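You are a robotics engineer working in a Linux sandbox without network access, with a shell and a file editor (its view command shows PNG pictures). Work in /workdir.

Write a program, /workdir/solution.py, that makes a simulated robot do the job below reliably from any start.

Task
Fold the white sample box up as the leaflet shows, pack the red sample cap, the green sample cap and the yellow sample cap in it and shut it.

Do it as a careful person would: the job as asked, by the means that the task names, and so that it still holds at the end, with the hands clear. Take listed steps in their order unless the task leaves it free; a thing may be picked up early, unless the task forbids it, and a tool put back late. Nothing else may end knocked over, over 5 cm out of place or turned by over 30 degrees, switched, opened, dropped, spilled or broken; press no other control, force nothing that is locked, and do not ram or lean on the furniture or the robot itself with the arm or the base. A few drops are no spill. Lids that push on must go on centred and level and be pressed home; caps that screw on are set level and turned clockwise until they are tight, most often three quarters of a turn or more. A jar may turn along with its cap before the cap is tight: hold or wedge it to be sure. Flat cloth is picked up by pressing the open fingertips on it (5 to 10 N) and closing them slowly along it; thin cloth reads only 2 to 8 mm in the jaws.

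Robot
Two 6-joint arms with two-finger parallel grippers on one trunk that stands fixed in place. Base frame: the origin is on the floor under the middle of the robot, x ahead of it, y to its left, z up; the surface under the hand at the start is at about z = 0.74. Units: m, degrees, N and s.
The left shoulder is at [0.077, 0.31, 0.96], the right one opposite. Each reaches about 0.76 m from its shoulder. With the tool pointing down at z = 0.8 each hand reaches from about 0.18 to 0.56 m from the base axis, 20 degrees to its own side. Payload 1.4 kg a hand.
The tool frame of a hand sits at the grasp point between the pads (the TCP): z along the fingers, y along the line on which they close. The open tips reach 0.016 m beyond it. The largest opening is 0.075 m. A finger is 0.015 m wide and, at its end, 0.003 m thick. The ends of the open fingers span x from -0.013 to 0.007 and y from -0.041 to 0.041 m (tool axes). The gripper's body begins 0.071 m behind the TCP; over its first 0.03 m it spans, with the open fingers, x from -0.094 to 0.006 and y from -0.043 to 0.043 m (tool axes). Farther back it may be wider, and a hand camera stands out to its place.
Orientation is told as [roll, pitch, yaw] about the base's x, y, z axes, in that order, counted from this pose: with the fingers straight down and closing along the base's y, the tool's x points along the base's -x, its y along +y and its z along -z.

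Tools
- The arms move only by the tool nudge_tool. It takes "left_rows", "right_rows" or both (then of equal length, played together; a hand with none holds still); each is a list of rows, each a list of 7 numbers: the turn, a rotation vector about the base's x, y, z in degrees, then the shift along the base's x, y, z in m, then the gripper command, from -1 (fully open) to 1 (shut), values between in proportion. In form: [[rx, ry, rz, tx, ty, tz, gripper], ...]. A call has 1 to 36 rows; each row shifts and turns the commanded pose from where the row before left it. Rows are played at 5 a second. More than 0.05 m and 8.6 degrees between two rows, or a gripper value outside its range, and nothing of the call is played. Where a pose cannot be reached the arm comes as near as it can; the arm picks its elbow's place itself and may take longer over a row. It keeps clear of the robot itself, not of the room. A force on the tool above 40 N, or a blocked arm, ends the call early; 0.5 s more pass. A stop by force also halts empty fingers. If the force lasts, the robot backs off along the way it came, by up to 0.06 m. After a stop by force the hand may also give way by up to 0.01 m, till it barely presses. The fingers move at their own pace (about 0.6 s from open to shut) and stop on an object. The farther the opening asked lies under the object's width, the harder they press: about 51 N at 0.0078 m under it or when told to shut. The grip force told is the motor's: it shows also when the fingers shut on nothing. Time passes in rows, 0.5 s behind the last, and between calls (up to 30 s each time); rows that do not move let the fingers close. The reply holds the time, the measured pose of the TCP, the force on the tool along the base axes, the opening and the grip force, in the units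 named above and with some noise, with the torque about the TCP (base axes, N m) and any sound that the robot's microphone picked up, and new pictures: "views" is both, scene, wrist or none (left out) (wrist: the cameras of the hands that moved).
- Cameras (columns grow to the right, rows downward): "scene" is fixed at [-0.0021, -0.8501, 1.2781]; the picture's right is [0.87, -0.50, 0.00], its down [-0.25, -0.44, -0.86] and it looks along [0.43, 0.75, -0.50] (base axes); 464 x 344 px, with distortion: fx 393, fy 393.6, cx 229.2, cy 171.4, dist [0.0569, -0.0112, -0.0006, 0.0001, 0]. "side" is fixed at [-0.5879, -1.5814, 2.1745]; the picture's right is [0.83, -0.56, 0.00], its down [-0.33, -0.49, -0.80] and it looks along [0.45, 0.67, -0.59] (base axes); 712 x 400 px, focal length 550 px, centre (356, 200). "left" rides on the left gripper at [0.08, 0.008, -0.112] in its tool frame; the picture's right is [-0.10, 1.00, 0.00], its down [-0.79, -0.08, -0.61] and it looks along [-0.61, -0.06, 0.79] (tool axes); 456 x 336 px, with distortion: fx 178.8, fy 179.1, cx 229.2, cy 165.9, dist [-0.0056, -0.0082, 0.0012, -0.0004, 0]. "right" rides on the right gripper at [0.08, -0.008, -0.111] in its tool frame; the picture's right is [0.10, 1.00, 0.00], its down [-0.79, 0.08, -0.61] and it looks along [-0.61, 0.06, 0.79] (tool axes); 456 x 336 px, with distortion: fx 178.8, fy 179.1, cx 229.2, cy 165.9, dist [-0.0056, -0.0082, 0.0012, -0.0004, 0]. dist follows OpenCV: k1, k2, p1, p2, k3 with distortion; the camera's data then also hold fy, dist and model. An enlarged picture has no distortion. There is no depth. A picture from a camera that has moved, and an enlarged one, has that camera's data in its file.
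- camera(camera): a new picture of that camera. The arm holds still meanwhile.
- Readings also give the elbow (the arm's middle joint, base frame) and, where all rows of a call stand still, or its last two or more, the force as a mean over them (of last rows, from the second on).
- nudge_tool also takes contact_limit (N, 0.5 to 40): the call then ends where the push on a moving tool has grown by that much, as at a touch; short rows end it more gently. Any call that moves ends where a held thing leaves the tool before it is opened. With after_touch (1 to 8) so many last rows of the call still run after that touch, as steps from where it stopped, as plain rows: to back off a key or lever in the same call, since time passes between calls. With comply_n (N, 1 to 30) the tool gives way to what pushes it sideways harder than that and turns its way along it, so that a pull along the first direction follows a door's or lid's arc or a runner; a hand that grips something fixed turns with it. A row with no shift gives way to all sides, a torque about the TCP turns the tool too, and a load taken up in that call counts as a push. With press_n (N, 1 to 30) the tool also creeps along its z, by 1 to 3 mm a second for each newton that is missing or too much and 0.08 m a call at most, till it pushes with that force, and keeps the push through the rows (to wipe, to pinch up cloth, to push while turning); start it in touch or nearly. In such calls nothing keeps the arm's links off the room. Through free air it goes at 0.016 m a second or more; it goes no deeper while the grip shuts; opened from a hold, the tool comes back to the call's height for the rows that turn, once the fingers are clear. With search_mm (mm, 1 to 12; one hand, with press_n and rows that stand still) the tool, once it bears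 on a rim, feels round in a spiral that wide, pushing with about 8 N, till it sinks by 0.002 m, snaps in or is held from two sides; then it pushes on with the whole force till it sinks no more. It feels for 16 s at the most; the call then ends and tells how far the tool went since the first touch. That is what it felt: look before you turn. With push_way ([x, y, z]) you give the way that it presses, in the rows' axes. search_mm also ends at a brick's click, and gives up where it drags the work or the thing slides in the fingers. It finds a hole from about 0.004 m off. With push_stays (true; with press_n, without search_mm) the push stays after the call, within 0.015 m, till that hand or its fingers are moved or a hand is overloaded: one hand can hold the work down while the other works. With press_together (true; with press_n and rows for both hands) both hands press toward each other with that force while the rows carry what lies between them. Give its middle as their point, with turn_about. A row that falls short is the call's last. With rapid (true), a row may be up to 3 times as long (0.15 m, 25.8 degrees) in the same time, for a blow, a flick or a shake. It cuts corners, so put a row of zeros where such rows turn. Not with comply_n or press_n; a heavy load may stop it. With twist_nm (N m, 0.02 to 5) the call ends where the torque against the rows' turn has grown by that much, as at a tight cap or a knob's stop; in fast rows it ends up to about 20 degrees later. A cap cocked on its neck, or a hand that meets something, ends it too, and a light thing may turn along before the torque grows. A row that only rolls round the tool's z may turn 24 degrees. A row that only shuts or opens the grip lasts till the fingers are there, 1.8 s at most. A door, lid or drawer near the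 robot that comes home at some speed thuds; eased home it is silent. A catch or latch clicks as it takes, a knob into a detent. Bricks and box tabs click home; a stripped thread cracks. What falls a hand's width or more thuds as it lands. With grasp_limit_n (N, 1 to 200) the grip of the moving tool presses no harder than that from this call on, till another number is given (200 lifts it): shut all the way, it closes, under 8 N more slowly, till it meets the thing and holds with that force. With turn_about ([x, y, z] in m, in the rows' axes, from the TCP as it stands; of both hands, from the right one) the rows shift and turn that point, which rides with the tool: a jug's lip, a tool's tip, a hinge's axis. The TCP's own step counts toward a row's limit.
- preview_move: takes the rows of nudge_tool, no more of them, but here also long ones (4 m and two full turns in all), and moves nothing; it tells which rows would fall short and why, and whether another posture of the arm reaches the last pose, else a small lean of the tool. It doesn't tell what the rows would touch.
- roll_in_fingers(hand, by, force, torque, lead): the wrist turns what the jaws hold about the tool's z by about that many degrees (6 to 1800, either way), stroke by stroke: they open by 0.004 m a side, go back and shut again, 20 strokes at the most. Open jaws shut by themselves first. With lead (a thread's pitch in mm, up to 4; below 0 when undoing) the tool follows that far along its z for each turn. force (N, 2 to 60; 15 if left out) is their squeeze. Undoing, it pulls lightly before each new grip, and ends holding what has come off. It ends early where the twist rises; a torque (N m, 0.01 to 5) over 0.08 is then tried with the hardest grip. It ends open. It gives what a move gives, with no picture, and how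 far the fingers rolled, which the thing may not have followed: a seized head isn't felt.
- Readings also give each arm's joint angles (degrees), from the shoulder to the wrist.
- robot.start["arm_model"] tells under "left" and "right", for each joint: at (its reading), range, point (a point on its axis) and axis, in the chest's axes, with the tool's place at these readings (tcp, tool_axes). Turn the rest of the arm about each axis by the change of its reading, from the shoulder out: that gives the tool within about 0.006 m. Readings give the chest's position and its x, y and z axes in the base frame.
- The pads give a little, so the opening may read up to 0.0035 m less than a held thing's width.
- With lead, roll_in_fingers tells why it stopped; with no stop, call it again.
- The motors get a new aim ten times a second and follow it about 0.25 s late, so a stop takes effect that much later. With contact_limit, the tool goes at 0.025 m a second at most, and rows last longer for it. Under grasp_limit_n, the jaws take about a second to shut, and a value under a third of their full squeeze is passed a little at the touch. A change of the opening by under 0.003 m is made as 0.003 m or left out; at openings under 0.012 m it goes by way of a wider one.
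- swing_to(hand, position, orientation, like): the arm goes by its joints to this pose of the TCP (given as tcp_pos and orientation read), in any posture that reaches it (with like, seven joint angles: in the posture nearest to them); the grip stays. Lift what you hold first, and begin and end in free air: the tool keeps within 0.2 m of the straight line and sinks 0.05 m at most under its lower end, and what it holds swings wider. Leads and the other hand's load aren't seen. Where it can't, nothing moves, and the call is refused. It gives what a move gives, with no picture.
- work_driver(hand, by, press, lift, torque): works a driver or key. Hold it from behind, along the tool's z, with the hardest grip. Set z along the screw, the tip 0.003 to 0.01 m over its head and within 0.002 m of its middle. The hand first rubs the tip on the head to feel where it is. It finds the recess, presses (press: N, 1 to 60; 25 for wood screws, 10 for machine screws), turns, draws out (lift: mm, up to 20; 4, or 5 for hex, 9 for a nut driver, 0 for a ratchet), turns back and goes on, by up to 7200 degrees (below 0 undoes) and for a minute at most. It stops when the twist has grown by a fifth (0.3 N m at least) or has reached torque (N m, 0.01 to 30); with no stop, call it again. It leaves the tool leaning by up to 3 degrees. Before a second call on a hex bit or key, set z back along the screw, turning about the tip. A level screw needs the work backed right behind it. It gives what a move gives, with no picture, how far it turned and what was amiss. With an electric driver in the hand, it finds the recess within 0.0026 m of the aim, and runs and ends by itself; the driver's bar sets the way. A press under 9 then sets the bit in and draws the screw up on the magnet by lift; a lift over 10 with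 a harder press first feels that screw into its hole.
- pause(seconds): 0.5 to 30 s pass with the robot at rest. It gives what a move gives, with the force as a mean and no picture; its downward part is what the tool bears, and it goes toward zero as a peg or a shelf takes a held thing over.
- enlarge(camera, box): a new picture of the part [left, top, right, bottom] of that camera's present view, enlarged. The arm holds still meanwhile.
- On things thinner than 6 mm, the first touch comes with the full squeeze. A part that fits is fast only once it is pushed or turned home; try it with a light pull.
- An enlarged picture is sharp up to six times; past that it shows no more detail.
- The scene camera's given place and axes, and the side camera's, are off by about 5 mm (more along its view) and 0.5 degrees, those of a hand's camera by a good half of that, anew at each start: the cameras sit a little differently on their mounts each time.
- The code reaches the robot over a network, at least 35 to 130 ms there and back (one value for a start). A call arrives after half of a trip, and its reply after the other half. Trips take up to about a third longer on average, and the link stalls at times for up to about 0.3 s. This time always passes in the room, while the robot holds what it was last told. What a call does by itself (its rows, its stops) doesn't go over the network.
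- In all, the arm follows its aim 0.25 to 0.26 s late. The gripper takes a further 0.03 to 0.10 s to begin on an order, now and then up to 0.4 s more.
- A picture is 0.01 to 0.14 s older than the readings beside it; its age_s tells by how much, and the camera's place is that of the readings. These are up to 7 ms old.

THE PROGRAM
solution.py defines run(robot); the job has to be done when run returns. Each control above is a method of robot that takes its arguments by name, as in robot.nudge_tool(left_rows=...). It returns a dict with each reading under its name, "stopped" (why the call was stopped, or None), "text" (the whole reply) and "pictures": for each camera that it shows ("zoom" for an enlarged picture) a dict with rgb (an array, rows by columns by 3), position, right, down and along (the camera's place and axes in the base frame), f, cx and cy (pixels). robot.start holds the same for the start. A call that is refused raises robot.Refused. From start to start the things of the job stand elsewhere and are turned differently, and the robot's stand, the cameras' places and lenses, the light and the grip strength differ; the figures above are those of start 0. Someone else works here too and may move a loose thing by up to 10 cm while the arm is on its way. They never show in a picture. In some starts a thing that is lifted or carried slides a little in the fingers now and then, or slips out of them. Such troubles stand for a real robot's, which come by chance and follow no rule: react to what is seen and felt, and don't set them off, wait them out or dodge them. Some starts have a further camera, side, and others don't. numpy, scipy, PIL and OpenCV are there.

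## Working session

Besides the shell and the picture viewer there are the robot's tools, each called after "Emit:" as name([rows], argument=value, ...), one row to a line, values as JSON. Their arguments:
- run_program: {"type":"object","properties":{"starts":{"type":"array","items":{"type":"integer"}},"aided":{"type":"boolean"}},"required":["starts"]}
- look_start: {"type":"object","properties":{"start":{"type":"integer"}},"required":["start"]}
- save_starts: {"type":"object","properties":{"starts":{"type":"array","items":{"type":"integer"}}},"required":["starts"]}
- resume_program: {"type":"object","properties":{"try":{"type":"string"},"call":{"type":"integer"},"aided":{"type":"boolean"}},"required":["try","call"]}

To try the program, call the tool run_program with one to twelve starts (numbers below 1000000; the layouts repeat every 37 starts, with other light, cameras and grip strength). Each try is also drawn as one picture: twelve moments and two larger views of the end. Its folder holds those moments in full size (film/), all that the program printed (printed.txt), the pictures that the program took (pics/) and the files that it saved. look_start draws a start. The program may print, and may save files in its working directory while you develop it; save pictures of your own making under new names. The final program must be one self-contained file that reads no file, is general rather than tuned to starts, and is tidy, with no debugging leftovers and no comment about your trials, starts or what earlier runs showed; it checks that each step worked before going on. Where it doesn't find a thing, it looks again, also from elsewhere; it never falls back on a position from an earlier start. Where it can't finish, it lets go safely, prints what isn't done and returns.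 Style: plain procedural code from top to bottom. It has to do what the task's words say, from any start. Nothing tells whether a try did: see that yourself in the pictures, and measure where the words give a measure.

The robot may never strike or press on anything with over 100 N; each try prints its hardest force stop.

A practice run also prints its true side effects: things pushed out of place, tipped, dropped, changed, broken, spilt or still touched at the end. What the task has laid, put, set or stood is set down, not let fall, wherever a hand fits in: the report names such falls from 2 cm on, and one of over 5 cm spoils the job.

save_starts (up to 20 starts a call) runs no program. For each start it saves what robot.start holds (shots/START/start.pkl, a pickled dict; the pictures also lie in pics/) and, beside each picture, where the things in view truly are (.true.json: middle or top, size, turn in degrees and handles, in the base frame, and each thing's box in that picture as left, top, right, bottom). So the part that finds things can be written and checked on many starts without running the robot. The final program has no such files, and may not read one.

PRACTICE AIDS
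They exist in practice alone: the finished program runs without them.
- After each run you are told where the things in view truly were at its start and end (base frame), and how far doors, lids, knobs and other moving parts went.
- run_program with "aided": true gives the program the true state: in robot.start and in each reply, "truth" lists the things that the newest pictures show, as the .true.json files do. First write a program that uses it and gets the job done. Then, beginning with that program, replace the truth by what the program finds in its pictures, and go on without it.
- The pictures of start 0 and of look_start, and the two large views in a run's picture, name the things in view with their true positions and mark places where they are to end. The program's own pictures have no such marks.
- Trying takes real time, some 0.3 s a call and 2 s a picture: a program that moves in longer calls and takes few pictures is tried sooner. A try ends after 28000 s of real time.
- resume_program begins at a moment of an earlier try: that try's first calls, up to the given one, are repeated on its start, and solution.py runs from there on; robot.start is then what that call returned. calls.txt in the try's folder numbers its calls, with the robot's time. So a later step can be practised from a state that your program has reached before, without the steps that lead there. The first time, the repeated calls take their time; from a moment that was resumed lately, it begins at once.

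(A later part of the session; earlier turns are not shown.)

```bash
cd /workdir; cat src/d_table.py; cat dev/build.py; cat dev/x_front.py; ls dev
```

```text
# ---------------------------------------------------------------- the table, and moving things about on it

LEANS, FAR_LEANS = (-8, 0, 7, 13, 19, 25), (31, 37, 41, 44, 47, 50, 52, 54, 57, 60, 64, 68)


def overlook(h, y, far=False):
    a = from_table(vec(410, y, 190), pointing(180, (-22, 0))) if far else from_table(vec(270, y, 205), POINTING_DOWN)
    travel(h, a._replace(w=75))
    return take_view(h)


def find_box(views):
    """Fit the box where it was last known, or else wherever two views agree that it is."""
    may_have_moved(12, 4)
    before = S.estimate, S.cov, S.angle, S.doubt, S.unknown
    for first in [None] + views:
        S.estimate, S.cov, S.angle, S.doubt, S.unknown = [part.copy() for part in before]
        if (first is None or search(first)) and sum(absorb(view) for view in views if view is not first) > (first is None):
            return True
    S.estimate, S.cov, S.angle, S.doubt, S.unknown = before
    return False


def placed(polygons, B):
    return draw([apply(B, P) for P in polygons], GRID[0, 0], GRID.shape[:2]) > 0


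def near(point, mm):
    return norm(GRID - point[:2], axis=-1) < mm


def value_at(image, P):
    return sample(image, (P[..., :2] - GRID[0, 0])[..., ::-1] / CELL)


def distance_to(mask):
    """Below zero inside the mask."""
    outside, inside = [cv2.distanceTransform(part.astype(np.uint8), cv2.DIST_L2, 5) * CELL for part in (~mask, mask)]
    return outside - np.maximum(inside - CELL, 0)


def see_caps(views):
    """Take each cap's place from the view that shows it best; the colours that were seen."""
    seen = []
    for colour in COLOURS:
        middle, share = max((find_cap(view, colour) for view in views), key=lambda found: found[1])
        if share > 0.45:
            S.caps[colour] = middle
            seen.append(colour)
    return seen


def table_vote(view):
    """Where a view speaks for bare table, in shadow too, and where against it; the nearer a place, the more it counts."""
    brownish = view.warm > 0.45 * np.median(np.r_[view.warm[view.brown], 0.3])
    return from_above(view, brownish - 0.4) * norm(GRID - camera_pose(view)[:2, 3], axis=-1).clip(100) ** -4.


def survey():
    """Find the box, the caps, the table's edges and where it is bare."""
    views = [make_view(h, S.robot.start['pictures'][h]) for h in HANDS[::-1]]
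    for far in (False, True):
        views += [overlook(h, y, far) for h, y in (('left', 330), ('right', -80), ('right', -330), ('left', 80))]
        views += [] if far else [overlook('left', 120, True)]
        if not find_box(views):
            continue
        card = placed(card_corners(S.angle), box_frame())
        bare = grown(card, 10) | (sum(from_above(view, view.brown) for view in views) > 0.5)
        bare = cv2.morphologyEx(bare.astype(np.uint8), cv2.MORPH_OPEN, np.ones((3, 3), np.uint8))
        labels = cv2.connectedComponents(bare)[1]
        S.bare = labels == np.median(labels[card])
        front_face = np.median(GRID_X[S.bare.argmax(0)][S.bare.sum(0) > 30])
        S.edge = front_face + 10 + 0.12 * max(front_face - 190, 0)
        S.right_end = np.median(GRID_Y[S.bare.argmax(1)][S.bare.sum(1) > 100])
        if len(see_caps(views)) == len(COLOURS):
            break
    else:
        raise Failed('the box and the three caps were not all found')
    S.bare &= grown(card, 10) | (sum(map(table_vote, views)) > 0)
    for middle in S.caps.values():
        S.bare |= near(middle, 52) & (GRID[..., 0] > S.edge)
    things = ~S.bare & (np.abs(GRID[..., 0] - S.edge - 160) < 145) & (GRID[..., 1] > 100)
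    things = cv2.morphologyEx(things.astype(np.uint8), cv2.MORPH_OPEN, np.ones((5, 5), np.uint8))
    choose_spots(GRID_Y[things.any(0).argmax()])


def choose_spots(left_end):
    """Where the box is worked on. The near side lies either well on the table or well over its edge."""
    x = max(402, S.edge + 168) if S.edge < 260 else np.clip(385, S.edge + 78, S.edge + 104)
    y = np.clip(S.right_end + 375, -175, -125)
    S.tray_spot, S.front_spot, S.packing_spot = vec(x, y, 180), vec(x, -115, 180), vec(x, -15, 180)
    S.lid_spot, S.shutting_spot = vec(x, np.clip(left_end - 190, -15, 30), 180), vec(x, np.clip(left_end - 230, -65, 30), 180)


def is_at(spot, mm, degrees):
    return norm(S.estimate[:2] - spot[:2]) < mm and abs(wrap(S.estimate[2] - spot[2])) < degrees


def between(a, b, t):
    """A pose of the card on its way from a to b, turning about its middle."""
    middle = 80 * Y
    yaw = a[2] + t * wrap(b[2] - a[2])
    p = (1 - t) * apply(flat_frame(*a), middle) + t * apply(flat_frame(*b), middle) - rot(yaw * Z) @ middle
    return vec(*p[:2], yaw)


def stations(goal):
    """The poses by which the card gets to a goal; a wide turn is made over the table's front edge."""
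    start = S.estimate[:3].copy()
    turn = wrap(goal[2] - start[2])
    if abs(turn) < 60:
        return [start, goal]
    pivot = vec(max(310, S.edge + 65), -170)
    yaws = start[2] + np.linspace(0, turn, int(abs(turn) / 40) + 2)[:-1]
    return [start] + [vec(*(pivot - rot(yaw * Z) @ (80 * Y))[:2], yaw) for yaw in yaws] + [goal]


def needed_room():
    """Where no cap's middle may be: on the card's way to the spot for folding, and where the hands work there."""
    poses = stations(S.tray_spot)
    room = np.zeros(GRID.shape[:2], bool)
    for a, b in zip(poses, poses[1:]):
        for t in np.linspace(0, 1, 8):
            room |= placed(card_corners(S.angle), flat_frame(*between(a, b, t)))
    lanes = [np.array([(-x, y, 0), (x, y, 0), (x, 400, 0), (-x, 400, 0)]) for x, y in ((205, -200), (130, -262))]
    return grown(room, CAP_RADIUS + 15) | placed(lanes, flat_frame(*S.front_spot))


def from_shoulder(h, P):
    return norm(P[..., :2] - S.arm[h].points[0][:2], axis=-1)


def toward_shoulder(h, P, turn=0, lean=0):
    """An orientation in the base frame with the camera toward the shoulder, turned from there, leaning its way."""
    d = S.arm[h].points[0][:2] - P[:2]
    return rot((np.degrees(np.arctan2(d[1], d[0])) + turn) * Z) @ pointing(0, (lean, 0))


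def drag_points(a, b):
    """A point of the card for each hand that lies flat on the table and within reach at both poses; or None."""
    F = panel_frames(S.angle)
    P = np.array([(x, y, 3) for x in np.arange(-120, 121, 20) for y in np.arange(-180, 341, 20)], float)
    flat = [(P[:, :2] @ p.normals.T < p.offsets - 8).all(1) for n, p in CARD.items() if F[n][2, 2] > 0.998]
    P = P[np.any(flat, 0)]
    if len(flat) < len(CARD):
        P = P[(np.abs(P[:, 0]) < 25) & (np.abs(np.abs(P[:, 1]) - 91) > 45)]
    ends = np.array([apply(flat_frame(*pose), P) for pose in (a, b)])
    off = ((ends[..., 0] < S.edge + 25) | (ends[..., 1] < S.right_end + 25)).any(0)
    cost = {}
    for h in HANDS:
        far = from_shoulder(h, ends)
        cost[h] = (np.maximum(far - 470, 0) + 2 * np.maximum(260 - far, 0)).max(0) + 1000 * (off | (far > 640).any(0))
    apart = norm(P[:, None] - P, axis=-1)
    beside = (ends[:, :, None, 1] - ends[:, None, :, 1]).min(0)
    total = (cost['left'][:, None] + cost['right'] + 0.3 * np.maximum(330 - apart, 0)
             + 3 * np.maximum(180 - apart, 0) + 3 * np.maximum(130 - beside, 0))
    i, j = np.unravel_index(total.argmin(), total.shape)
    return {'left': P[i], 'right': P[j]} if total[i, j] < 500 else None


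def drag(goal, force):
    """Slide the card over the table under a fingertip of each hand, as far toward a goal as they can take it at once."""
    poses = {}
    for _ in range(5):
        points = drag_points(S.estimate[:3], goal)
        if points:
            break
        goal = between(S.estimate[:3], goal, 0.6)
    else:
        raise Failed('the hands cannot reach the card to move it')
    for h in HANDS:
        release(h)
    for h, P in points.items():
        ends = np.array([apply(flat_frame(*pose), P) for pose in (S.estimate[:3], goal)])
        lean = np.interp(from_shoulder(h, ends).max(), [440, 640], [0, 32])
        poses[h] = toward_shoulder(h, ends.mean(0), 0, lean)
    for h in HANDS[::-1]:
        hold(h, points[h], box_frame()[:3, :3].T @ poses[h], force)
    start, goals = S.estimate[:3].copy(), {h: [] for h in HANDS}
    ways = {h: apply(flat_frame(*goal), P) - apply(flat_frame(*start), P) for h, P in points.items()}
    for t in np.linspace(0, 1, int(max(map(norm, ways.values())) / 10) + 2):
        S.estimate[:3] = between(start, goal, t)
        B = box_frame()[:3, :3].T
        for h in HANDS:
            S.holding[h] = Aim(points[h], B @ poses[h], F=force * (0.35 * B @ unit(ways[h]) - Z))
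            goals[h].append(command(h, S.holding[h]))
    may_have_moved(8, 2)
    play(goals, wait=1)
    for h in HANDS:
        learn(h, S.holding[h], 0.8)
    play({h: [command(h, S.holding[h])] for h in HANDS}, step=6, wait=1)
    for h in HANDS:
        forget(h)
    aims, S.holding = S.holding, dict.fromkeys(HANDS)
    for part in (lambda a: a._replace(F=-force * Z), lambda a: shifted(a, 0), lambda a: shifted(a, 90 * Z)):
        play({h: [command(h, part(a))] for h, a in aims.items()})
    look('right')


def carry(goal):
    """Slide the folded tray by its front wall."""
    park('right')
    for lean in range(10, 31, 4):
        a = Aim(vec(0, -88.3, 30), pointing(0, (lean, -3)), 36)
        if in_reach('left', shifted(a, 60 * Z)) and in_reach('left', a):
            break
    travel('left', shifted(a, 60 * Z))
    look('left')
    settle('left', shifted(a, 40 * Z))
    move('left', a, wait=1)
    a = a._replace(w=0)
    move('left', a, wait=5, grasp_limit_n=20)
    if not 4 < opening('left') < 16:
        raise Mishap('the front wall is not in the jaws')
    start, goals = S.estimate[:3].copy(), []
    for t in np.linspace(0, 1, 8)[1:]:
        S.estimate[:3] = start + t * vec(*(goal - start)[:2], wrap(goal[2] - start[2]))
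        goals.append(command('left', a._replace(F=-Z)))
    may_have_moved(5, 3)
    play({'left': goals}, step=15, wait=1)
    settle('left', a)
    a = a._replace(w=36)
    move('left', a, wait=3, grasp_limit_n=200)
    move('left', shifted(a, 70 * Z))
    look('left')


def obstacles(but):
    """Distances to all that stands on the table but one cap, and to what is taller than a cap."""
    tall = cv2.morphologyEx((~S.bare & (GRID[..., 0] > S.edge + 10)).astype(np.uint8), cv2.MORPH_OPEN, np.ones((3, 3), np.uint8))
    tall = (tall > 0) | placed([P for P in card_corners(S.angle) if P[:, 2].max() > 25], box_frame())
    caps = [near(middle, CAP_RADIUS) for colour, middle in S.caps.items() if colour != but]
    return distance_to(np.any(caps + [tall], 0)), distance_to(tall)


def failed_grips(middle):
    """The orientations in which the hand has failed to take a cap at that place."""
    return [T[:3, :3] for T in S.failed_grips if norm(T[:2, 3] - middle) < 30]


def cap_grip(colour, middle, floor, lean):
    """The aim round a cap at that place with the most room for the hand, and that room.

    The camera under the hand allows no more than MOST_LEAN; for what is asked beyond, the cap is taken short of its middle.
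    """
    low, tall = obstacles(colour)
    best, most = None, -np.inf
    short, lean = max(lean - MOST_LEAN, 0), min(lean, MOST_LEAN)
    for turn in sorted(range(-110, 111, 10), key=abs):
        R = toward_shoulder('left', middle, turn, lean)
        a = from_table(vec(*middle, floor + 7 + (lean / 16) ** 2) + short * unit(R[:, 0] * [1, 1, 0]), R)
        P = apply(wanted_pose(a), np.vstack([finger_points(72), CAMERA_BODY])) - S.estimate[3] * Z
        room = min(value_at(low, P[P[:, 2] < 32]).min(), value_at(tall, P[P[:, 2] < 64]).min(), trunk_gap(a) - 22, 22)
        room -= 2 * max(5 - room, 0) + abs(turn) / 15 + 30 * sum(norm(rotvec(R @ F.T)) < 25 for F in failed_grips(middle))
        if room > most and all(in_reach('left', shifted(a, z * Z), 33 if lean < 44 else 28) for z in (0, 75)):
            best, most = a, room
    return best, most


def best_lean(colour, goal, floor, leans):
    """A cap is taken and set down with the same lean, so that it stays level. None if no lean reaches both places."""
    rooms = [sum(cap_grip(colour, *place, lean)[1] for place in ((S.caps[colour], 0), (goal, floor)))
             - abs(lean - 8) / 5 - 2 * max(lean - 44, 0) for lean in leans]
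    return leans[np.argmax(rooms)] if np.isfinite(max(rooms)) else None


def topple(colour, middle, axis):
    """Lay a cap that stands on its rim flat, by drawing its top along its axis to the side with more room."""
    room = np.minimum(obstacles(colour)[0], GRID[..., 0] - S.edge)
    way = max((axis, -axis), key=lambda way: value_at(room, middle + 42 * way))
    a = from_table(vec(*middle[:2], middle[2] - S.estimate[3] + CAP_RADIUS), read_pose('left')[:3, :3])
    travel('left', shifted(a, 25 * Z))
    settle('left', shifted(a, 12 * Z))
    a = shifted(a, -4 * Z)
    move('left', a, step=4, wait=1)
    a = shifted(a, 45 * way @ box_frame()[:3, :3])
    move('left', a, step=5, wait=1)
    move('left', shifted(a, 40 * Z))
    S.caps[colour] = (middle + 42 * way)[:2]


def see_cap(colour, a):
    """Where a cap lies now, seen with the left hand from this aim or else from above the table."""
    travel('left', a)
    view = take_view('left')
    if colour in see_caps([view]):
        standing = cap_on_rim(view, colour)
        if not standing:
            return S.caps[colour]
        topple(colour, *standing)
    for y, far in ((S.caps[colour][1], False), (300, False), (60, True), (260, True), (-60, False)):
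        if colour in see_caps([overlook('left', np.clip(y, -60, 380), far)]):
            return S.caps[colour]
    raise Mishap('the %s cap is nowhere to be seen' % colour)


def check_clear():
    if S.reading['left_contact_force'][2] > 8:
        raise Mishap('a finger has come down on something')


def grip_cap(colour, a):
    """Go down round a cap and shut the jaws. False if on the way the cap is seen to lie elsewhere."""
    aimed_at = S.caps[colour]
    try:
        settle('left', shifted(a, 32 * Z))
        check_clear()
        see_caps([take_view('left')])
        if norm(S.caps[colour] - aimed_at) > 7:
            return False
        move('left', a, step=10, wait=1)
        check_clear()
        move('left', a._replace(w=0), wait=6, grasp_limit_n=12)
        if not holds_cap():
            raise Mishap('the %s cap is not in the jaws' % colour)
    except Mishap:
        S.failed_grips.append(wanted_pose(a))
        raise
    return True


def take_cap(colour, place, leans):
    """Bring the hand over a cap until the cap is seen where the hand is, and grip it. Gives the hand's lean."""
    park('right')
    for _ in range(5):
        planned, lean = S.caps[colour], best_lean(colour, *place(), leans)
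        if lean is None:
            return None
        a = cap_grip(colour, planned, 0, lean)[0]._replace(w=75)
        off = see_cap(colour, shifted(a, 70 * Z)) - planned
        if norm(off) < 12 and grip_cap(colour, shifted(a, box_frame()[:3, :3].T @ vec(*off))):
            return lean
    raise Mishap('the %s cap is not where it was seen' % colour)


def holds_cap():
    return 46 < opening('left') < 63 and S.sent['left'][1] == 0


def bring_cap(colour, goal, floor, lean, height):
    """Carry the cap in the left hand at that height to above a place; gives the aim for setting it down."""
    a = cap_grip(colour, goal, floor, lean)[0]
    if a is None:
        raise Mishap('the place for the %s cap is out of reach' % colour)
    travel('left', shifted(a, height * Z), clear=height)
    return a


def move_cap(colour, place, leans, into_box=False):
    """Move a cap to the place that `place()` gives. After a mishap on the way it is put back. False if out of reach."""
    lean = take_cap(colour, place, leans)
    if lean is None:
        return False
    here, origin = Aim(where('left'), hand_in_box('left')[:3, :3]), S.caps[colour]
    S.not_set_down.add(colour)
    goal, floor = place()
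    height = 40 if value_at(obstacles(colour)[1], np.linspace(origin, goal, 30)).min() > CAP_RADIUS + 12 else 72
    try:
        move('left', shifted(here, height * Z), step=15)
        a = bring_cap(colour, goal, floor, lean, height)
        if into_box:
            look('left')
            before, goal = goal, place()[0]
            if norm(goal - before) > 20:
                raise Mishap('the box has been moved')
            a = bring_cap(colour, goal, floor, lean, height)
    except Mishap:
        S.caps[colour] = origin
        if holds_cap():
            set_down(bring_cap(colour, origin, 0, lean, height), height)
        raise
    S.caps[colour] = goal
    set_down(a, height)
    S.not_set_down.discard(colour)
    return True


def set_down(a, height):
    settle('left', shifted(a, max(32, height - 25) * Z))
    settle('left', shifted(a, 8 * Z), times=1, step=10)
    move('left', a._replace(F=-Z), step=4, wait=1)
    a = a._replace(w=70)
    move('left', a, wait=3, grasp_limit_n=200)
    move('left', shifted(a, 75 * Z), step=15)
    glance('left')


def caps_in_the_way():
    room = needed_room()
    return [colour for colour, middle in S.caps.items() if value_at(room, middle) > 0.5]


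def put_aside(colour):
    def place():
        gap, margin = obstacles(colour)[0] - CAP_RADIUS, GRID[..., 0] - S.edge - CAP_RADIUS
        far = from_shoulder('left', GRID)
        cost = (0.1 * norm(GRID - S.caps[colour], axis=-1) + np.interp(far, [0, 270, 480, 590, 800], [270, 0, 0, 55, 370])
                + 0.12 * np.maximum(35 - gap, 0) ** 2 + np.interp(margin, [-5, 3, 35], [40, 16, 0])
                + 1000 * (grown(needed_room(), 12) | (gap < 4) | (margin < -5)))
        if cost.min() > 400:
            raise Failed('there is no room to put the %s cap aside' % colour)
        return GRID[np.unravel_index(cost.argmin(), cost.shape)], 0

    if not move_cap(colour, place, LEANS + FAR_LEANS):
        raise Mishap('the %s cap is out of reach' % colour)
"""build.py [final] | [last=N] [from=RUN:STEP|RUN:vCALL] [quiet] [extra=file]"""
import sys,glob,pickle
src=''.join(open(f).read() for f in sorted(glob.glob('/workdir/src/*.py')))
A=dict((a.split('=')+[1])[:2] for a in sys.argv[1:])
if 'final' not in A:
    run,step=A.get('from',':0').split(':')
    if run:
        run=glob.glob('/workdir/runs/'+(run.replace('.','_start') if '.' in run else run+'*'))[0].split('/')[-1]
        if step[0]=='v': print('resume',run,'call',step[1:]); step='-'+step[1:]
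        else: print('resume',run,'call',pickle.load(open('/workdir/runs/%s/ck.pkl'%run,'rb'))[int(step)]['n'])
    src+='\nFROM_RUN,FROM_STEP,LAST_STEP,VERBOSE=%r,%s,%s,%s\n'%(run,step,A.get('last',99),'quiet' not in A)+open('/workdir/dev/hook.py').read()
    if 'extra' in A: src+=open(A['extra']).read()
compile(src,'solution.py','exec'); open('/workdir/solution.py','w').write(src)

_begin2 = begin
def begin(robot):
    _begin2(robot)
    if FOREIGN:
        S.reading = robot.start
        S.sent = {h: (read_pose(h), opening(h)) for h in HANDS}; S.lost = dict.fromkeys(HANDS, True)
        S.estimate[:3] = FOREIGN
        for n, a in ANGLES.items(): S.angle[n] = a
        recover(); P_(state(D.truth))
_learn2 = learn
def learn(h, a, *k, **kw):
    if _stack().startswith('raise_front') and 'settle' not in _stack():
        call('camera', camera='left'); print(where(h, a.at).round(0), a.P.round(0), [D.truth[k]['now'] for k in ('fw', 'wt', 'iw')])
    return _learn2(h, a, *k, **kw)
_go_to2 = go_to
def go_to(spot, mm, degrees, *a):
    if not FOREIGN: _go_to2(spot, mm, degrees, *a)
L.py
am.py
aside.py
base.py
body.pkl
build.py
chk.py
cm.py
dry.py
e.py
e1.py
e10.py
e11.py
e12.py
e13.py
e14.py
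e15.py
e2.py
e3.py
e4.py
e5.py
e6.py
e7.py
e8.py
e9.py
ed1.py
fit11.pkl
fit2.pkl
fit7.pkl
fitkp.py
fv.py
g1.py
g2.py
geo.py
hook.py
inbox.py
kin.py
lay.py
lg.sh
lib.py
mont.py
offs.py
ops.py
ov.py
ov2.py
ov3.py
pin.py
pin2.py
pn.py
probe206.py
pv.py
q.py
q1.py
q2.py
q3.py
q4.py
r1.py
r2.py
r3.py
r4.py
r5.py
r6.py
r7.py
r8.py
rim.py
rw.py
sides.py
sides2.py
sm.sh
strip.py
sub.py
sv.py
sv2.py
t1.py
t2.py
t3.py
t4.py
t5.py
t6.py
t7.py
t8.py
tk.py
top.npy
v0.py
v1.py
v2.py
v3.py
v4.py
v5.py
v6.py
v7.py
v8.py
vis.py
wb.py
wb2.py
x1.py
x10.py
x11.py
x12.py
x13.py
x14.py
x15.py
x16.py
x17.py
x18.py
x2.py
x3.py
x4.py
x5.py
x6.py
x7.py
x8.py
x9.py
x_front.py
x_hem.py
```

```bash
cd /workdir; cat dev/hook.py; cat dev/x_hem.py; grep -n "REACH\|SWING\|no way" runs/134_start65/log.txt | tail -20; grep -n "REACH\|no way" runs/149_start222/log.txt | tail; cat src/c_see.py | grep -n "^def \|^[A-Z_]* =" 
```

```text
# ================================================================ DEV HOOK (not part of the final program)
import pickle as _pk, sys as _sys, time as _time, os as _os, traceback as _tb
np.set_printoptions(suppress=True, linewidth=220)
D = SimpleNamespace(n=0, truth=None, log=open('log.txt', 'w'), ck={}, views=[], step=0, rows=[])
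def P_(*a): print(*a); L_(*a)
def L_(*a): print(*a, file=D.log); D.log.flush()
_SHORT = {('side', 1): 'rs', ('side', -1): 'ls', ('ear', 1, -1): 'rfe', ('ear', 1, 1): 'rbe', ('ear', -1, -1): 'lfe', ('ear', -1, 1): 'lbe',
          'front': 'fw', 'top': 'wt', 'inner': 'iw', 'back': 'bw', 'lid': 'l', 'flap': 'lf', ('wing', 1): 'rlw', ('wing', -1): 'llw'}
def _truth(r):
    if 'truth' not in r: return None
    L = r['truth'] if isinstance(r['truth'], list) else r['truth']['things']
    return {''.join(w[0] for w in t['name'].replace('white sample box', '').split()) if 'white sample box' in t['name'] else t['name']: t for t in L}
def _stack():
    return '/'.join(f.name for f in _tb.extract_stack()[:-2] if f.name in globals() and f.name[0] != '_' and f.name not in ('run', 'do_job', 'achieve', 'call', 'play', 'move'))
_call = call
def call(name, **kw):
    r = _call(name, **kw); D.n += 1
    D.rows.append((D.n, name, _stack(), {k: v for k, v in kw.items()}, {k: v for k, v in r.items() if k not in ('pictures', 'text', 'truth')}, S.estimate.copy(), dict(S.angle), dict(S.sent)))
    if 'truth' in r: D.truth = _truth(r)
    if r.get('stopped'): L_('#%d STOP' % D.n, _stack(), r['stopped'][:90])
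    for k in r:
        if 'heard' in k: (L_ if 'click' in r[k] else P_)('#%d HEARD' % D.n, _stack(), r[k])
        if 'reach' in k: L_('#%d REACH' % D.n, _stack(), k[:50], str(r[k])[:110])
    if name == 'swing_to': L_('  #%d SWING' % D.n, _stack(), kw['hand'][0], ((np.array(r[kw['hand'] + '_tcp_pos']) - kw['position']) * 1000).round(0))
    if name == 'nudge_tool':
        L_('  #%d' % D.n, _stack(), *['%s %s w%.0f F%s' % (h[0], where(h).round(0), opening(h), (np.array(r[h + '_contact_force']) @ box_frame()[:3, :3]).round(0)) for h in HANDS if h + '_rows' in kw])
    return r
_learn = learn
def learn(h, a, *k, **kw):
    L_('     lag', h[0], (a.P - where(h, a.at)).round(1), 'aim', a.P.round(0)); return _learn(h, a, *k, **kw)
def state(T=None):
    out = 'box %.0f,%.0f,%.0f' % (*S.estimate[:2], S.estimate[2] % 360)
    if T and '' in T: out += ' (%.0f,%.0f,%.0f)' % (*np.array(T['']['centre'][:2]) * 1000, T['']['yaw'] % 360)
    for n, k in _SHORT.items():
        t = T.get(k, {}).get('now') if T else None
        if abs(S.angle[n]) > 1 or n in S.unknown or (t is not None and abs(t) > 1):
            out += ' %s=%.0f%s%s' % (k, S.angle[n], '?' * (n in S.unknown), '' if t is None or abs(t - S.angle[n]) < 2.5 else '(%.0f)' % t)
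    return out
_make_view = make_view
def make_view(h, picture):
    v = _make_view(h, picture); v.truth = D.truth; v.n = D.n; v.picture = picture; v.reading = {k: x for k, x in S.reading.items() if k not in ('pictures', 'text', 'truth')}
    D.views.append(dict(n=D.n, h=h, picture={k: x for k, x in picture.items() if k != 'rgb'} | dict(png=cv2.imencode('.png', picture['rgb'])[1]), reading=v.reading, truth=D.truth, stack=_stack(), S=_snap())); return v
_best_fit = best_fit
def best_fit(*a, **k):
    D.fit = _best_fit(*a, **k); return D.fit
_absorb = absorb
def absorb(view, *a):
    ok = _absorb(view, *a); L_('#%d SEE' % view.n, view.h[0], _stack(), 'ok' if ok else 'NO', '%d/%.2f' % (D.fit.hits, D.fit.share), state(view.truth)); return ok
_see_caps = see_caps
def see_caps(views):
    seen = _see_caps(views); T = views[-1].truth or {}
    L_('#%d CAPS' % D.n, *['%s %s%s' % (c, S.caps[c].round(0), (np.array(T[c + ' sample cap']['centre'][:2]) * 1000).round(0) if c + ' sample cap' in T else '') for c in seen]); return seen
def _snap(): return _pk.dumps({k: v for k, v in S.__dict__.items() if k not in ('robot', 'reading', 'holding', 'bare')} | dict(holding={h: a and tuple(a) for h, a in S.holding.items()}))
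_achieve = achieve
def achieve(what, done, action, *a, **k):
    D.step += 1
    if D.step < FROM_STEP: return
    if D.step > LAST_STEP: raise SystemExit
    D.ck[D.step] = dict(n=D.n, S=_snap(), bare=S.bare, reading={k: x for k, x in S.reading.items() if k not in ('pictures', 'text', 'truth')})
    n = D.n; L_('==== step', D.step, 'call', D.n, what); count = [0]
    def act(*x): count[0] += 1; return action(*x)
    try: _achieve(what, done, act, *a, **k)
    finally:
        L_('%d@%d %s x%d:' % (D.step, n, what, count[0]), state(D.truth))
        if VERBOSE: print('%d@%d %s x%d:' % (D.step, n, what, count[0]), state(D.truth))
        elif count[0] > 1: print('%d@%d x%d' % (D.step, n, count[0]))
_survey = survey
def survey():
    if FROM_STEP: return
    _survey(); (P_ if VERBOSE else L_)('edge %.0f right %.0f' % (S.edge, S.right_end), S.tray_spot, S.lid_spot, state(D.truth), {c: m.round(0).tolist() for c, m in S.caps.items()})
_begin = begin
def begin(robot):
    if not FROM_STEP:
        D.truth = _truth(robot.start); return _begin(robot)
    k = _pk.load(open('/workdir/runs/%s/ck.pkl' % FROM_RUN, 'rb')); D.ck = {i: v for i, v in k.items() if i < FROM_STEP or FROM_STEP < 0}
    k = k[FROM_STEP] if FROM_STEP > 0 else dict([v for v in _pk.load(open('/workdir/runs/%s/views.pkl' % FROM_RUN, 'rb')) if v['n'] == -FROM_STEP][0], bare=k[max(k)]['bare'])
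    S.__dict__.update(_pk.loads(k['S'])); S.holding = {h: a and Aim(*a) for h, a in S.holding.items()}
    S.robot, S.reading, S.bare, D.n = robot, k['reading'], k['bare'], k['n']
    S.__dict__.setdefault('clicked', S.__dict__.get('clicks', 0) > 0); S.__dict__.setdefault('lost', dict.fromkeys(HANDS, True)); S.__dict__.setdefault('not_set_down', set()); S.__dict__.setdefault('failed_grips', []); S.__dict__.setdefault('cast', {}); S.__dict__.setdefault('shutting_spot', S.lid_spot - (40 if S.lid_spot[1] < 30 else 0) * Y); S.__dict__.setdefault('front_spot', vec(S.tray_spot[0], -115, 180))
_run = run
def run(robot):
    try: _run(robot)
    except SystemExit: pass
    finally:
        _pk.dump(D.ck, open('ck.pkl', 'wb')); _pk.dump(D.rows, open('rows.pkl', 'wb')); _pk.dump(D.views, open('views.pkl', 'wb'))
        P_('calls', D.n, 'clock', S.reading['clock'])
import builtins; _print = builtins.print
def print(*a, **k):
    if not k and str(a[0])[:7] in ('Trouble', 'While b', 'The job'): a = ('#%d' % D.n, ' '.join(map(str, a))[:130]); _print(*a, file=D.log)
    _print(*a, **k)
def T_(tag=''):
    call('camera', camera='scene'); P_(tag, ' '.join('%s%s F%s' % (h[0], where(h).round(0), (np.array(S.reading[h + '_contact_force']) @ box_frame()[:3, :3]).round(0)) for h in HANDS).replace('. ', ' ').replace('.]', ']').replace('  ', ' ').replace('  ', ' '),
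       '(%.0f,%.0f,%.1f)' % (*np.array(D.truth['']['centre'][:2]) * 1000, D.truth['']['yaw'] % 360), *['%s=%.0f' % (k, D.truth[k]['now']) for k in _SHORT.values() if k in D.truth and abs(D.truth[k].get('now', 0)) > 1])

def do_job():
    global PLACES, go_to
    PLACES = (apply(inv(box_frame()), vec(400, -40)) * [1, 1, 0],)
    go_to = lambda *a: None
    S.caps['green'] = np.array([700., -40])
    achieve('yellow moved', lambda: norm(S.caps['yellow'] - (400, -40)) < 30, pack, 'yellow', tries=8)
896:#679 REACH is_shut/see_lid/travel left hand out of reach, approached as far as the a row 8 (row 8: the arm would meet the robot's body; short by 0.012 m and 2.0 degrees)
898:#680 REACH is_shut/see_lid/travel left hand out of reach, approached as far as the a row 1 (row 1: the arm would meet the robot's body; short by 0.027 m and 5.0 degrees)
900:#681 REACH is_shut/see_lid/travel left hand out of reach, approached as far as the a row 1 (row 1: the arm would meet the robot's body; short by 0.026 m and 5.0 degrees)
902:#682 REACH is_shut/see_lid/travel left hand out of reach, approached as far as the a row 1 (row 1: the arm would meet the robot's body; short by 0.026 m and 5.0 degrees)
904:#682 Trouble before the lid is shut: it found no way there; nothing moved
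3:def panel(parent, corners, folds, cuts=()):
19:def band(parent, half, y0, y1, folds, end=None, cuts=()):
23:def card_model():
47:CARD = card_model()
48:PANELS = list(CARD)
49:HINGES = PANELS[1:]
52:def carried_by(name):
57:def panel_frames(angles):
64:def card_corners(angles):
69:def first_hit(F, eye, P, own, grow):
80:def outline(view, C, angles, leave_out=()):
118:def project(view, Q):
128:def sample(image, U, outside=0):
135:def peak_shift(profile, i):
142:def colour_cast(rgb):
150:def make_view(h, picture):
187:def take_view(h):
193:def camera_pose(view, x=None):
197:def fit_mount(view):
227:def find_edges(view, o, spread):
244:def unknown_panels(but=None):
248:def fit_card(view, C0, cov, seed=0):
290:def scan_hinge(view, C, name):
303:def expect(name, angle, doubt=3, anywhere=None):
310:def may_have_moved(mm, degrees):
314:def predicted_camera(view):
329:def fits(fit):
333:def best_fit(view, C, H, cov):
347:def absorb(view, least=0):
375:GRID = np.stack(np.meshgrid(GRID_X, GRID_Y, indexing='ij'), -1)
378:def from_above(view, image):
386:def draw(polygons, origin, shape):
393:def grown(mask, mm):
397:def search(view):
422:def glance(h):
430:def look(h, all_folds=False):
446:def inspect(h):
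450:def colour_mask(view, colour):
458:def fit_cap(eye, rays, f):
483:def rays_through(view, U):
489:def find_cap(view, colour):
506:def cap_on_rim(view, colour):grep: runs/134_start65/log.txt: No such file or directory
```

```bash
cd /workdir; cat dev/L.py; cat dev/dry.py; ls runs/159_start310 runs/159_start310/pics | tail -30
```

```text
"""offline access to the program and to a run's records"""
import sys,glob,pickle,types,os
os.chdir('/workdir')
exec(''.join(open(f).read() for f in sorted(glob.glob('/workdir/src/*.py'))))
np.set_printoptions(suppress=True,linewidth=220)
def rundir(r): return sorted(glob.glob("/workdir/runs/%s"%(r.replace(".","_start") if "." in r else r+"*")))[0]
def load(r,what): return pickle.load(open(rundir(r)+'/%s.pkl'%what,'rb'))
def restore(blob,reading=None):
    S.__dict__.update(pickle.loads(blob)); S.holding={h:a and Aim(*a) for h,a in S.holding.items()}
    S.__dict__.setdefault('lost', dict.fromkeys(HANDS, False)); S.__dict__.setdefault('cast', {})
    if reading: S.reading=reading
def _chain(a,b,r,n): return [(*(np.array(a,float)+(np.array(b,float)-a)*t),r) for t in np.linspace(0,1,n)]
_BODY=np.array([(x,y,-75,13) for x in(-84,-58,-32,-6) for y in(-31,0,31)]+_chain((-44,0,-112),(-44,0,-175),29,4)+_chain((0,0,-150),(60,0,-131),9,4)+[(90,0,-121,19)],float)
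_FINGER=np.array([(0,1.6,13,3),(0,2,4,4),(-10,2,4,4),(1,3,-9,5),(-22,3,-9,5),(1,6,-24,6),(-18,6,-24,6),(-36,6,-24,6),(-4,13,-50,11),(-30,13,-50,11),(-52,13,-48,11),(-72,13,-56,10),(-88,13,-60,8)],float)
def spheres(h,q,w):
    T,pts,axs=forward(h,q)
    F=_FINGER+[0,w/2,0,0]; H=np.vstack([F,F*[1,-1,1,1],_BODY]); H=np.c_[apply(T,H[:,:3]),H[:,3]]
    out=(pts[4]-pts[5])@axs[4]; o=axs[4]*np.sign(out); c=pts[4]-o*abs(out)
    wrist=[(*(c+o*40),36),(*(c+o*66),36),(*c,30),(*pts[3],36),(*((pts[3]+c+o*70)/2),28)]
    A=np.vstack([H,wrist,_chain(pts[2],pts[3],33,8)[:-1],_chain(pts[1],pts[2],36,8)])
    return A,['finger']*26+['rail']*12+['motor']*4+['cam']*5+['wrist']*5+['fore']*7+['upper']*8
def arm_gap(ql,wl,qr,wr):
    A,na=spheres('left',ql,wl); B,nb=spheres('right',qr,wr)
    G=norm(A[:,None,:3]-B[None,:,:3],axis=2)-A[:,None,3]-B[None,:,3]; i,j=np.unravel_index(G.argmin(),G.shape)
    return '%4.0f %s/%s'%(G.min(),na[i],nb[j])
"""dry.py [edge ...] [only=regex]: gaps and joint margins of every op, without the simulator"""
exec(open('/workdir/dev/L.py').read())
import traceback,re,collections
WANT={}; REC=collections.OrderedDict(); NOW={}; WIDTH={}
_command=command
def command(h,a):
    T,w=_command(h,a); WANT[T.tobytes()]=wanted_pose(a); return T,w
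def stack(): return '/'.join(f.name for f in traceback.extract_stack()[1:] if f.name in globals() and f.name not in('stack','play','move','settle','trace','achieve','do_job','note'))
def read_pose(h): return NOW[h]
def read_joints(h): return inverse(h,NOW[h])[0]
def opening(h):
    s=stack(); w=S.sent[h][1]
    return w if w>0 else 62 if 'crease' in s and not S.holding[h] else 9 if 'carry' in s else 57 if 'move_cap' in s or 'take_cap' in s else 3 if 'lift_lid' in s else 0
def slab(A): return (norm(np.maximum(np.maximum([-999,-420,790]-A[:,:3],A[:,:3]-[150,420,860]),0),axis=1)-A[:,3]).min()
def note(key,v,txt=''):
    d=REC.setdefault((TAG[0],stack()),{})
    if key not in d or v<d[key][0]: d[key]=(v,txt)
def play(goals,step=20,turn=8,wait=0,**o):
    C={h:steps_to(h,G,30,12) for h,G in goals.items()}; sent=dict(S.sent); Wp={}
    for h,G in goals.items():
        out=[]; last=NOW[h]; lc=sent[h][0]
        for T,w in G:
            S.sent[h]=lc,w; n=len(steps_to(h,[(T,w)],30,12)); Wn=WANT.get(T.tobytes(),T); out+=[part_way(last,Wn,i/n) for i in range(1,n+1)]; last=Wn; lc=T
        Wp[h]=out
    S.sent=sent
    for i in range(max(map(len,C.values()))):
        for h in C: j=min(i,len(C[h])-1); S.sent[h]=C[h][j]; NOW[h]=Wp[h][j]
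        if not re.search(ONLY,TAG[0]): continue
        Q={}
        for kind,T in(('c',{h:S.sent[h][0] for h in HANDS}),('m',NOW)):
            q={h:inverse(h,T[h]) for h in HANDS}; w={h:max(S.sent[h][1],0) for h in HANDS}
            g=arm_gap(q['left'][0],w['left'],q['right'][0],w['right']).split(); note('gap'+kind,float(g[0]),g[1])
            for h in C:
                m=np.abs(q[h][0][:,None]-S.arm[h].range).min(1); m[2]-=21
                note('lim'+kind,m.min()-q[h][1],'%s%d'%(h[0],m.argmin())); A=spheres(h,q[h][0],w[h])[0]; note('slab'+kind,slab(A[:52]))
                U=A[-8:]; H=A[:52]; note('own',(norm(H[:,None,:3]-U[None,:,:3],axis=2)-H[:,None,3]-U[None,:,3]).min())
                if kind=='c': note('off',150-norm((S.sent[h][0]-NOW[h])[:3,3]))
def call(name,**k): return {}
def look(h): S.unknown.clear()
def inspect(h): S.unknown.clear()
def take_view(h): pass
def see_caps(v): return COLOURS
def take_stock(h): return False
TAG=['']; A=[a for a in sys.argv[1:] if '=' not in a]; ONLY=dict(a.split('=') for a in sys.argv[1:] if '=' in a).get('only','')
def glance(h): return True
def achieve(what,done,action,*a,tries=0,needed=True):
    TAG[0]='%s%s'%(action.__name__,a)
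    if action.__name__!='<lambda>' or not done(): action(*a,0)
    S.unknown.clear()
    if action.__name__=='roll_front': S.angle.update(front=90,top=81,inner=98)
def clear_caps(): pass
def caps_in_the_way(): return []
def drag(goal): S.estimate[:3]=goal
for edge in [int(a) for a in A] or [190,290,340]:
    z=pickle.load(open('shots/2/start.pkl','rb')); NOW.update({h:np.eye(4) for h in HANDS}); begin(types.SimpleNamespace(start=z)); REC.clear()
    for h,y in(('left',330),('right',-330)): NOW[h]=frame(POINTING_DOWN,(270,y,960)); S.sent[h]=NOW[h],75
    def survey():
        S.edge,S.right_end=edge-8,-600; S.bare=GRID[...,0]>edge; choose_spots(int(os.environ.get('YT',300))); S.estimate[:3]=S.tray_spot+[float(v) for v in os.environ.get('D','0,0,0').split(',')]
        S.caps=dict(zip(COLOURS,np.array([(300.,200),(450,130),(560,150)])))
    do_job(); print('edge',edge,S.tray_spot,S.lid_spot)
    for (t,s),d in REC.items():
        bad=['%s=%.0f %s'%(k,*v) for k,v in d.items() if v[0]<dict(gapc=20,gapm=15,limc=5,limm=5,slabc=25,slabm=20,own=12,off=25)[k]]
        if bad: print('  ',t,s.split('/',1)[-1],' '.join(bad))
744_right.json
744_right.png
747_right.json
747_right.png
750_left.json
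750_left.png
761_left.json
761_left.png
764_right.json
764_right.png
767_right.json
767_right.png
770_left.json
770_left.png
782_left.json
782_left.png
785_right.json
785_right.png
788_right.json
788_right.png
791_left.json
791_left.png
802_left.json
802_left.png
805_right.json
805_right.png
808_right.json
808_right.png
811_left.json
811_left.png
```

```bash
cd /workdir; awk 'NR>=640 && NR<=680 || NR>=750 {printf "%s:%s:%s ", $1,$2,substr($4,1,3)}' runs/159_start310/calls.txt; echo; ls runs/159_start310/pics | grep png | tail -32 | tr '\n' ' '; sed -n 890,910p runs/149_start222/log.txt | cut -c1-230; sed -n 300,447p src/c_see.py
```

```text
640:1028.2:pau 641:1028.3:cam 642:1029.5:nud 643:1031.8:nud 644:1033.2:nud 645:1034.6:nud 646:1035.7:pau 647:1035.8:cam 648:1037.0:nud 649:1038.3:nud 650:1039.3:nud 651:1040.7:nud 652:1042.1:nud 653:1045.0:nud 654:1046.0:nud 655:1047.2:nud 656:1048.2:nud 657:1049.2:nud 658:1050.2:nud 659:1052.7:nud 660:1053.8:pau 661:1053.9:cam 662:1056.7:nud 663:1058.9:nud 664:1061.9:nud 665:1063.0:pau 666:1063.1:cam 667:1064.4:nud 668:1065.4:nud 669:1066.6:nud 670:1070.2:nud 671:1072.5:nud 672:1073.5:nud 673:1074.5:nud 674:1075.9:nud 675:1077.3:nud 676:1078.4:pau 677:1078.5:cam 678:1083.2:nud 679:1084.7:nud 680:1085.8:nud 750:1199.1:pau 751:1199.2:cam 752:1201.6:nud 753:1202.6:nud 754:1204.0:nud 755:1205.0:nud 
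600_right.png 604_right.png 610_left.png 629_left.png 635_right.png 646_right.png 649_left.png 655_right.png 674_right.png 679_right.png 690_right.png 695_left.png 701_right.png 715_right.png 720_left.png 731_left.png 741_left.png 744_right.png 747_right.png 750_left.png 761_left.png 764_right.png 767_right.png 770_left.png 782_left.png 785_right.png 788_right.png 791_left.png 802_left.png 805_right.png 808_right.png 811_left.png #678 SEE l recover/find_box NO 31/0.13 box 388,23,179 (329,104,135) rs=90 ls=90 rfe=90 rbe=93 lfe=90 lbe=86 fw=90 wt=82 iw=97 bw=50?(76) l=50?(33) lf=60(85) rlw=86(83) llw=94
#668 SEE l recover/find_box/search ok 108/0.69 box 280,214,219 (299,224,130) rs=90 ls=90 rfe=90 rbe=93 lfe=90 lbe=86 fw=90 wt=82 iw=97 bw=50? l=50?(33) lf=60 rlw=86(83) llw=94
#672 SEE r recover/find_box ok 96/0.83 box 299,246,220 (299,224,130) rs=90 ls=90 rfe=90 rbe=93 lfe=90 lbe=86 fw=90 wt=82 iw=97 bw=61 l=50?(33) lf=60 rlw=86(83) llw=94
#675 SEE r recover/find_box NO 0/0.00 box 299,246,220 (299,224,130) rs=90 ls=90 rfe=90 rbe=93 lfe=90 lbe=86 fw=90 wt=82 iw=97 bw=61 l=50?(33) lf=60 rlw=86(83) llw=94
#678 SEE l recover/find_box NO 38/0.14 box 299,246,220 (329,104,135) rs=90 ls=90 rfe=90 rbe=93 lfe=90 lbe=86 fw=90 wt=82 iw=97 bw=61(76) l=50?(33) lf=60(85) rlw=86(83) llw=94
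#678 CAPS red [289. 110.][300. 111.] green [315. 174.][324. 175.] yellow [384. 112.][395. 115.]
#679 REACH is_shut/see_lid/travel left hand out of reach, approached as far as the a row 8 (row 8: the arm would meet the robot's body; short by 0.012 m and 2.0 degrees)
  #679 is_shut/see_lid/travel l [ 75. -49. 167.] w0 F[ 0. -0.  0.]
#680 REACH is_shut/see_lid/travel left hand out of reach, approached as far as the a row 1 (row 1: the arm would meet the robot's body; short by 0.027 m and 5.0 degrees)
  #680 is_shut/see_lid/travel l [ 75. -48. 168.] w0 F[0. 0. 0.]
#681 REACH is_shut/see_lid/travel left hand out of reach, approached as far as the a row 1 (row 1: the arm would meet the robot's body; short by 0.026 m and 5.0 degrees)
  #681 is_shut/see_lid/travel l [ 75. -48. 168.] w0 F[0. 1. 1.]
#682 REACH is_shut/see_lid/travel left hand out of reach, approached as far as the a row 1 (row 1: the arm would meet the robot's body; short by 0.026 m and 5.0 degrees)
  #682 is_shut/see_lid/travel l [ 75. -49. 168.] w0 F[-0. -0. -0.]
#682 Trouble before the lid is shut: it found no way there; nothing moved
  #683 recover/back_off l [ 75. -49. 168.] w0 F[-1.  1.  0.]
  #684 recover/back_off l [ 75. -49. 168.] w0 F[-0.  0. -0.]
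  #685 recover/back_off r [425. 461. 205.] w75 F[ 0.  0. -0.]
  #686 recover/back_off r [425. 461. 205.] w75 F[1. 0. 0.]
  #687 recover/overlook/travel l [-32. -84. 204.] w75 F[0. 1. 0.]
  #688 SWING recover/overlook/travel/take_stock l [-1.  1.  0.]
    return angles[scores.argmax()], scores.max() - (rivals.max() if len(rivals) else -np.inf)


def expect(name, angle, doubt=3, anywhere=None):
    """Note what a hinge should have come to; `anywhere` is the range in which to search for it."""
    S.angle[name], S.doubt[name] = angle, doubt
    if anywhere:
        S.unknown[name] = anywhere


def may_have_moved(mm, degrees):
    S.cov[:3, :3] += np.diag([mm, mm, degrees]) ** 2


def predicted_camera(view):
    """The camera's pose in the box frame, how it depends on the estimate, and the estimate's covariance."""
    part = ARM_PART[view.h]
    rest = np.arange(part.stop - 6, part.stop)
    x, cov = S.estimate.copy(), S.cov.copy()
    x[rest], cov[rest], cov[:, rest] = 0, 0, 0
    cov[rest, rest] = ARM_SPREAD[-6:] ** 2
    C, H = inv(box_frame(x)) @ camera_pose(view, x), np.zeros((6, len(x)))
    for i in [0, 1, 2, 3, *range(part.start, part.stop)]:
        y = x + 0.05 * np.eye(len(x))[i]
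        D = inv(box_frame(y)) @ camera_pose(view, y)
        H[:, i] = np.r_[(D - C)[:3, 3], rotvec(D @ inv(C))] / 0.05
    return C, H, x, cov


def fits(fit):
    return fit.hits >= 30 and fit.share > 0.62 or fit.hits >= 15 and fit.share > 0.85


def best_fit(view, C, H, cov):
    """Fit the card where it should be; if that isn't clearly right, also from other guesses and as if it had slid."""
    best = None
    for seed, (mm, degrees) in enumerate([(2, 0.7)] * 4 + [(14, 4)] * 20):
        prior = cov + np.diag(np.r_[mm, mm, degrees, np.zeros(len(cov) - 3)] ** 2)
        fit = fit_card(view, C, H @ prior @ H.T, seed * (seed != 4))
        fit.prior, fit.score = prior, fit.score - 0.7 * mm - 3 * bool(seed)
        if best is None or (fits(fit), fit.score) > (fits(best), best.score):
            best = fit
        if best.share > 0.88 and best.hits > 60:
            break
    return best


def absorb(view, least=0):
    """Update the box, the hinges and the arm's errors from a view. False if the card isn't where it was expected."""
    C, H, x, cov = predicted_camera(view)
    fit = best_fit(view, C, H, cov)
    if not fits(fit) or fit.share < least:
        return False
    scanned = [n for n in HINGES if n in S.unknown]
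    for name in scanned:
        if name not in unknown_panels(but=name):
            angle, margin = scan_hinge(view, fit.C, name)
            if margin > 3.5:
                expect(name, angle)
                del S.unknown[name]
    if len(S.unknown) < len(scanned):
        again = best_fit(view, C, H, cov)
        fit = again if fits(again) else fit
    V = H @ fit.prior @ H.T
    gain = fit.prior @ H.T @ inv(V)
    S.estimate, S.cov = x + gain @ fit.shift, fit.prior + gain @ (fit.cov - V) @ gain.T
    S.angle = dict(fit.angles)
    S.doubt.update({n: max(d, 1.) for n, d in fit.doubt.items()})
    for h in HANDS:
        if S.holding[h]:
            S.held_at = apply(box_frame(), where(h))
    return True


GRID_X, GRID_Y, CELL = np.arange(60, 900, 5.), np.arange(-850, 600, 5.), 5.
GRID = np.stack(np.meshgrid(GRID_X, GRID_Y, indexing='ij'), -1)


def from_above(view, image):
    """A picture laid on the table's plane; zero where the view shows nothing of it."""
    Q = apply(inv(camera_pose(view)), np.dstack([GRID, np.full(GRID.shape[:2], S.estimate[3])]))
    U = project(view, Q)
    good = (Q[..., 2] > 20) & (np.abs(Q[..., :2]).max(-1) < 1.6 * Q[..., 2]) & (norm(Q, axis=-1) < 720)
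    return sample(image, U) * good * (sample(view.hidden, U, 1) < 0.01)


def draw(polygons, origin, shape):
    mask = np.zeros(shape, np.uint8)
    for P in polygons:
        cv2.fillConvexPoly(mask, ((P[:, :2] - origin)[:, ::-1] / CELL * 16).round().astype(np.int32), 1, shift=4)
    return mask


def grown(mask, mm):
    return cv2.distanceTransform((mask == 0).astype(np.uint8), cv2.DIST_L2, 5) * CELL <= mm


def search(view):
    """Look for the box anywhere in a view, by its shape against the table, and take the place that fits best."""
    seen = from_above(view, view.pale * 1. - view.brown).astype(np.float32)
    seen = np.pad(seen, 80)
    eye = apply(inv(box_frame()), camera_pose(view)[:3, 3])
    shadow = [eye + (P - eye) * eye[2] / np.maximum(eye[2] - P[:, 2:], 0.4 * eye[2]) for P in card_corners(S.angle)]
    found = []
    for yaw in np.arange(0, 360, 5):
        inside = draw([P @ rot(yaw * Z).T for P in shadow], -400, (161, 161)) > 0
        shape = 0.25 * inside + 0.75 * (inside & grown(~inside, 25)) - (grown(inside, 25) & ~inside)
        score = cv2.matchTemplate(seen, shape.astype(np.float32), cv2.TM_CCORR)
        found.append((score.max(), *GRID[np.unravel_index(score.argmax(), score.shape)], yaw))
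    tried = []
    S.cov[:3], S.cov[:, :3] = 0, 0
    may_have_moved(12, 3)
    for _, *place in sorted(found, reverse=True):
        if len(tried) < 4 and all(abs(wrap(place[2] - t[2][2])) > 12 for t in tried):
            S.estimate[:3] = place
            C, H, _, cov = predicted_camera(view)
            fit = fit_card(view, C, H @ cov @ H.T)
            tried.append((fits(fit), fit.hits * fit.share, place))
    good, score, S.estimate[:3] = max(tried)
    return good and score > 60 and absorb(view)


def glance(h):
    """Note the box and the caps from where the hand is. False if the box isn't seen where it was expected."""
    view = take_view(h)
    found = absorb(view)
    see_caps([view])
    return found


def look(h, all_folds=False):
    """Look at the box, from higher up and from the sides if need be, and come back."""
    start, here = S.sent[h], Aim(where(h), hand_in_box(h)[:3, :3], S.sent[h][1])
    for d in (vec(), vec(0, 0, 40), vec(45, 0, 55), vec(-45, 0, 55)):
        if d.any():
            a = shifted(here, d)._replace(R=eased(h, shifted(here, d), most=18))
            if not in_reach(h, a):
                continue
            move(h, a, step=30, wait=1)
        if glance(h) and not (all_folds and S.unknown):
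            if d.any() and not all_folds:
                play({h: [start]}, wait=1)
            return
    raise Mishap('the %s camera does not see the box and its folds' % h)


def inspect(h):
    look(h, all_folds=True)
```

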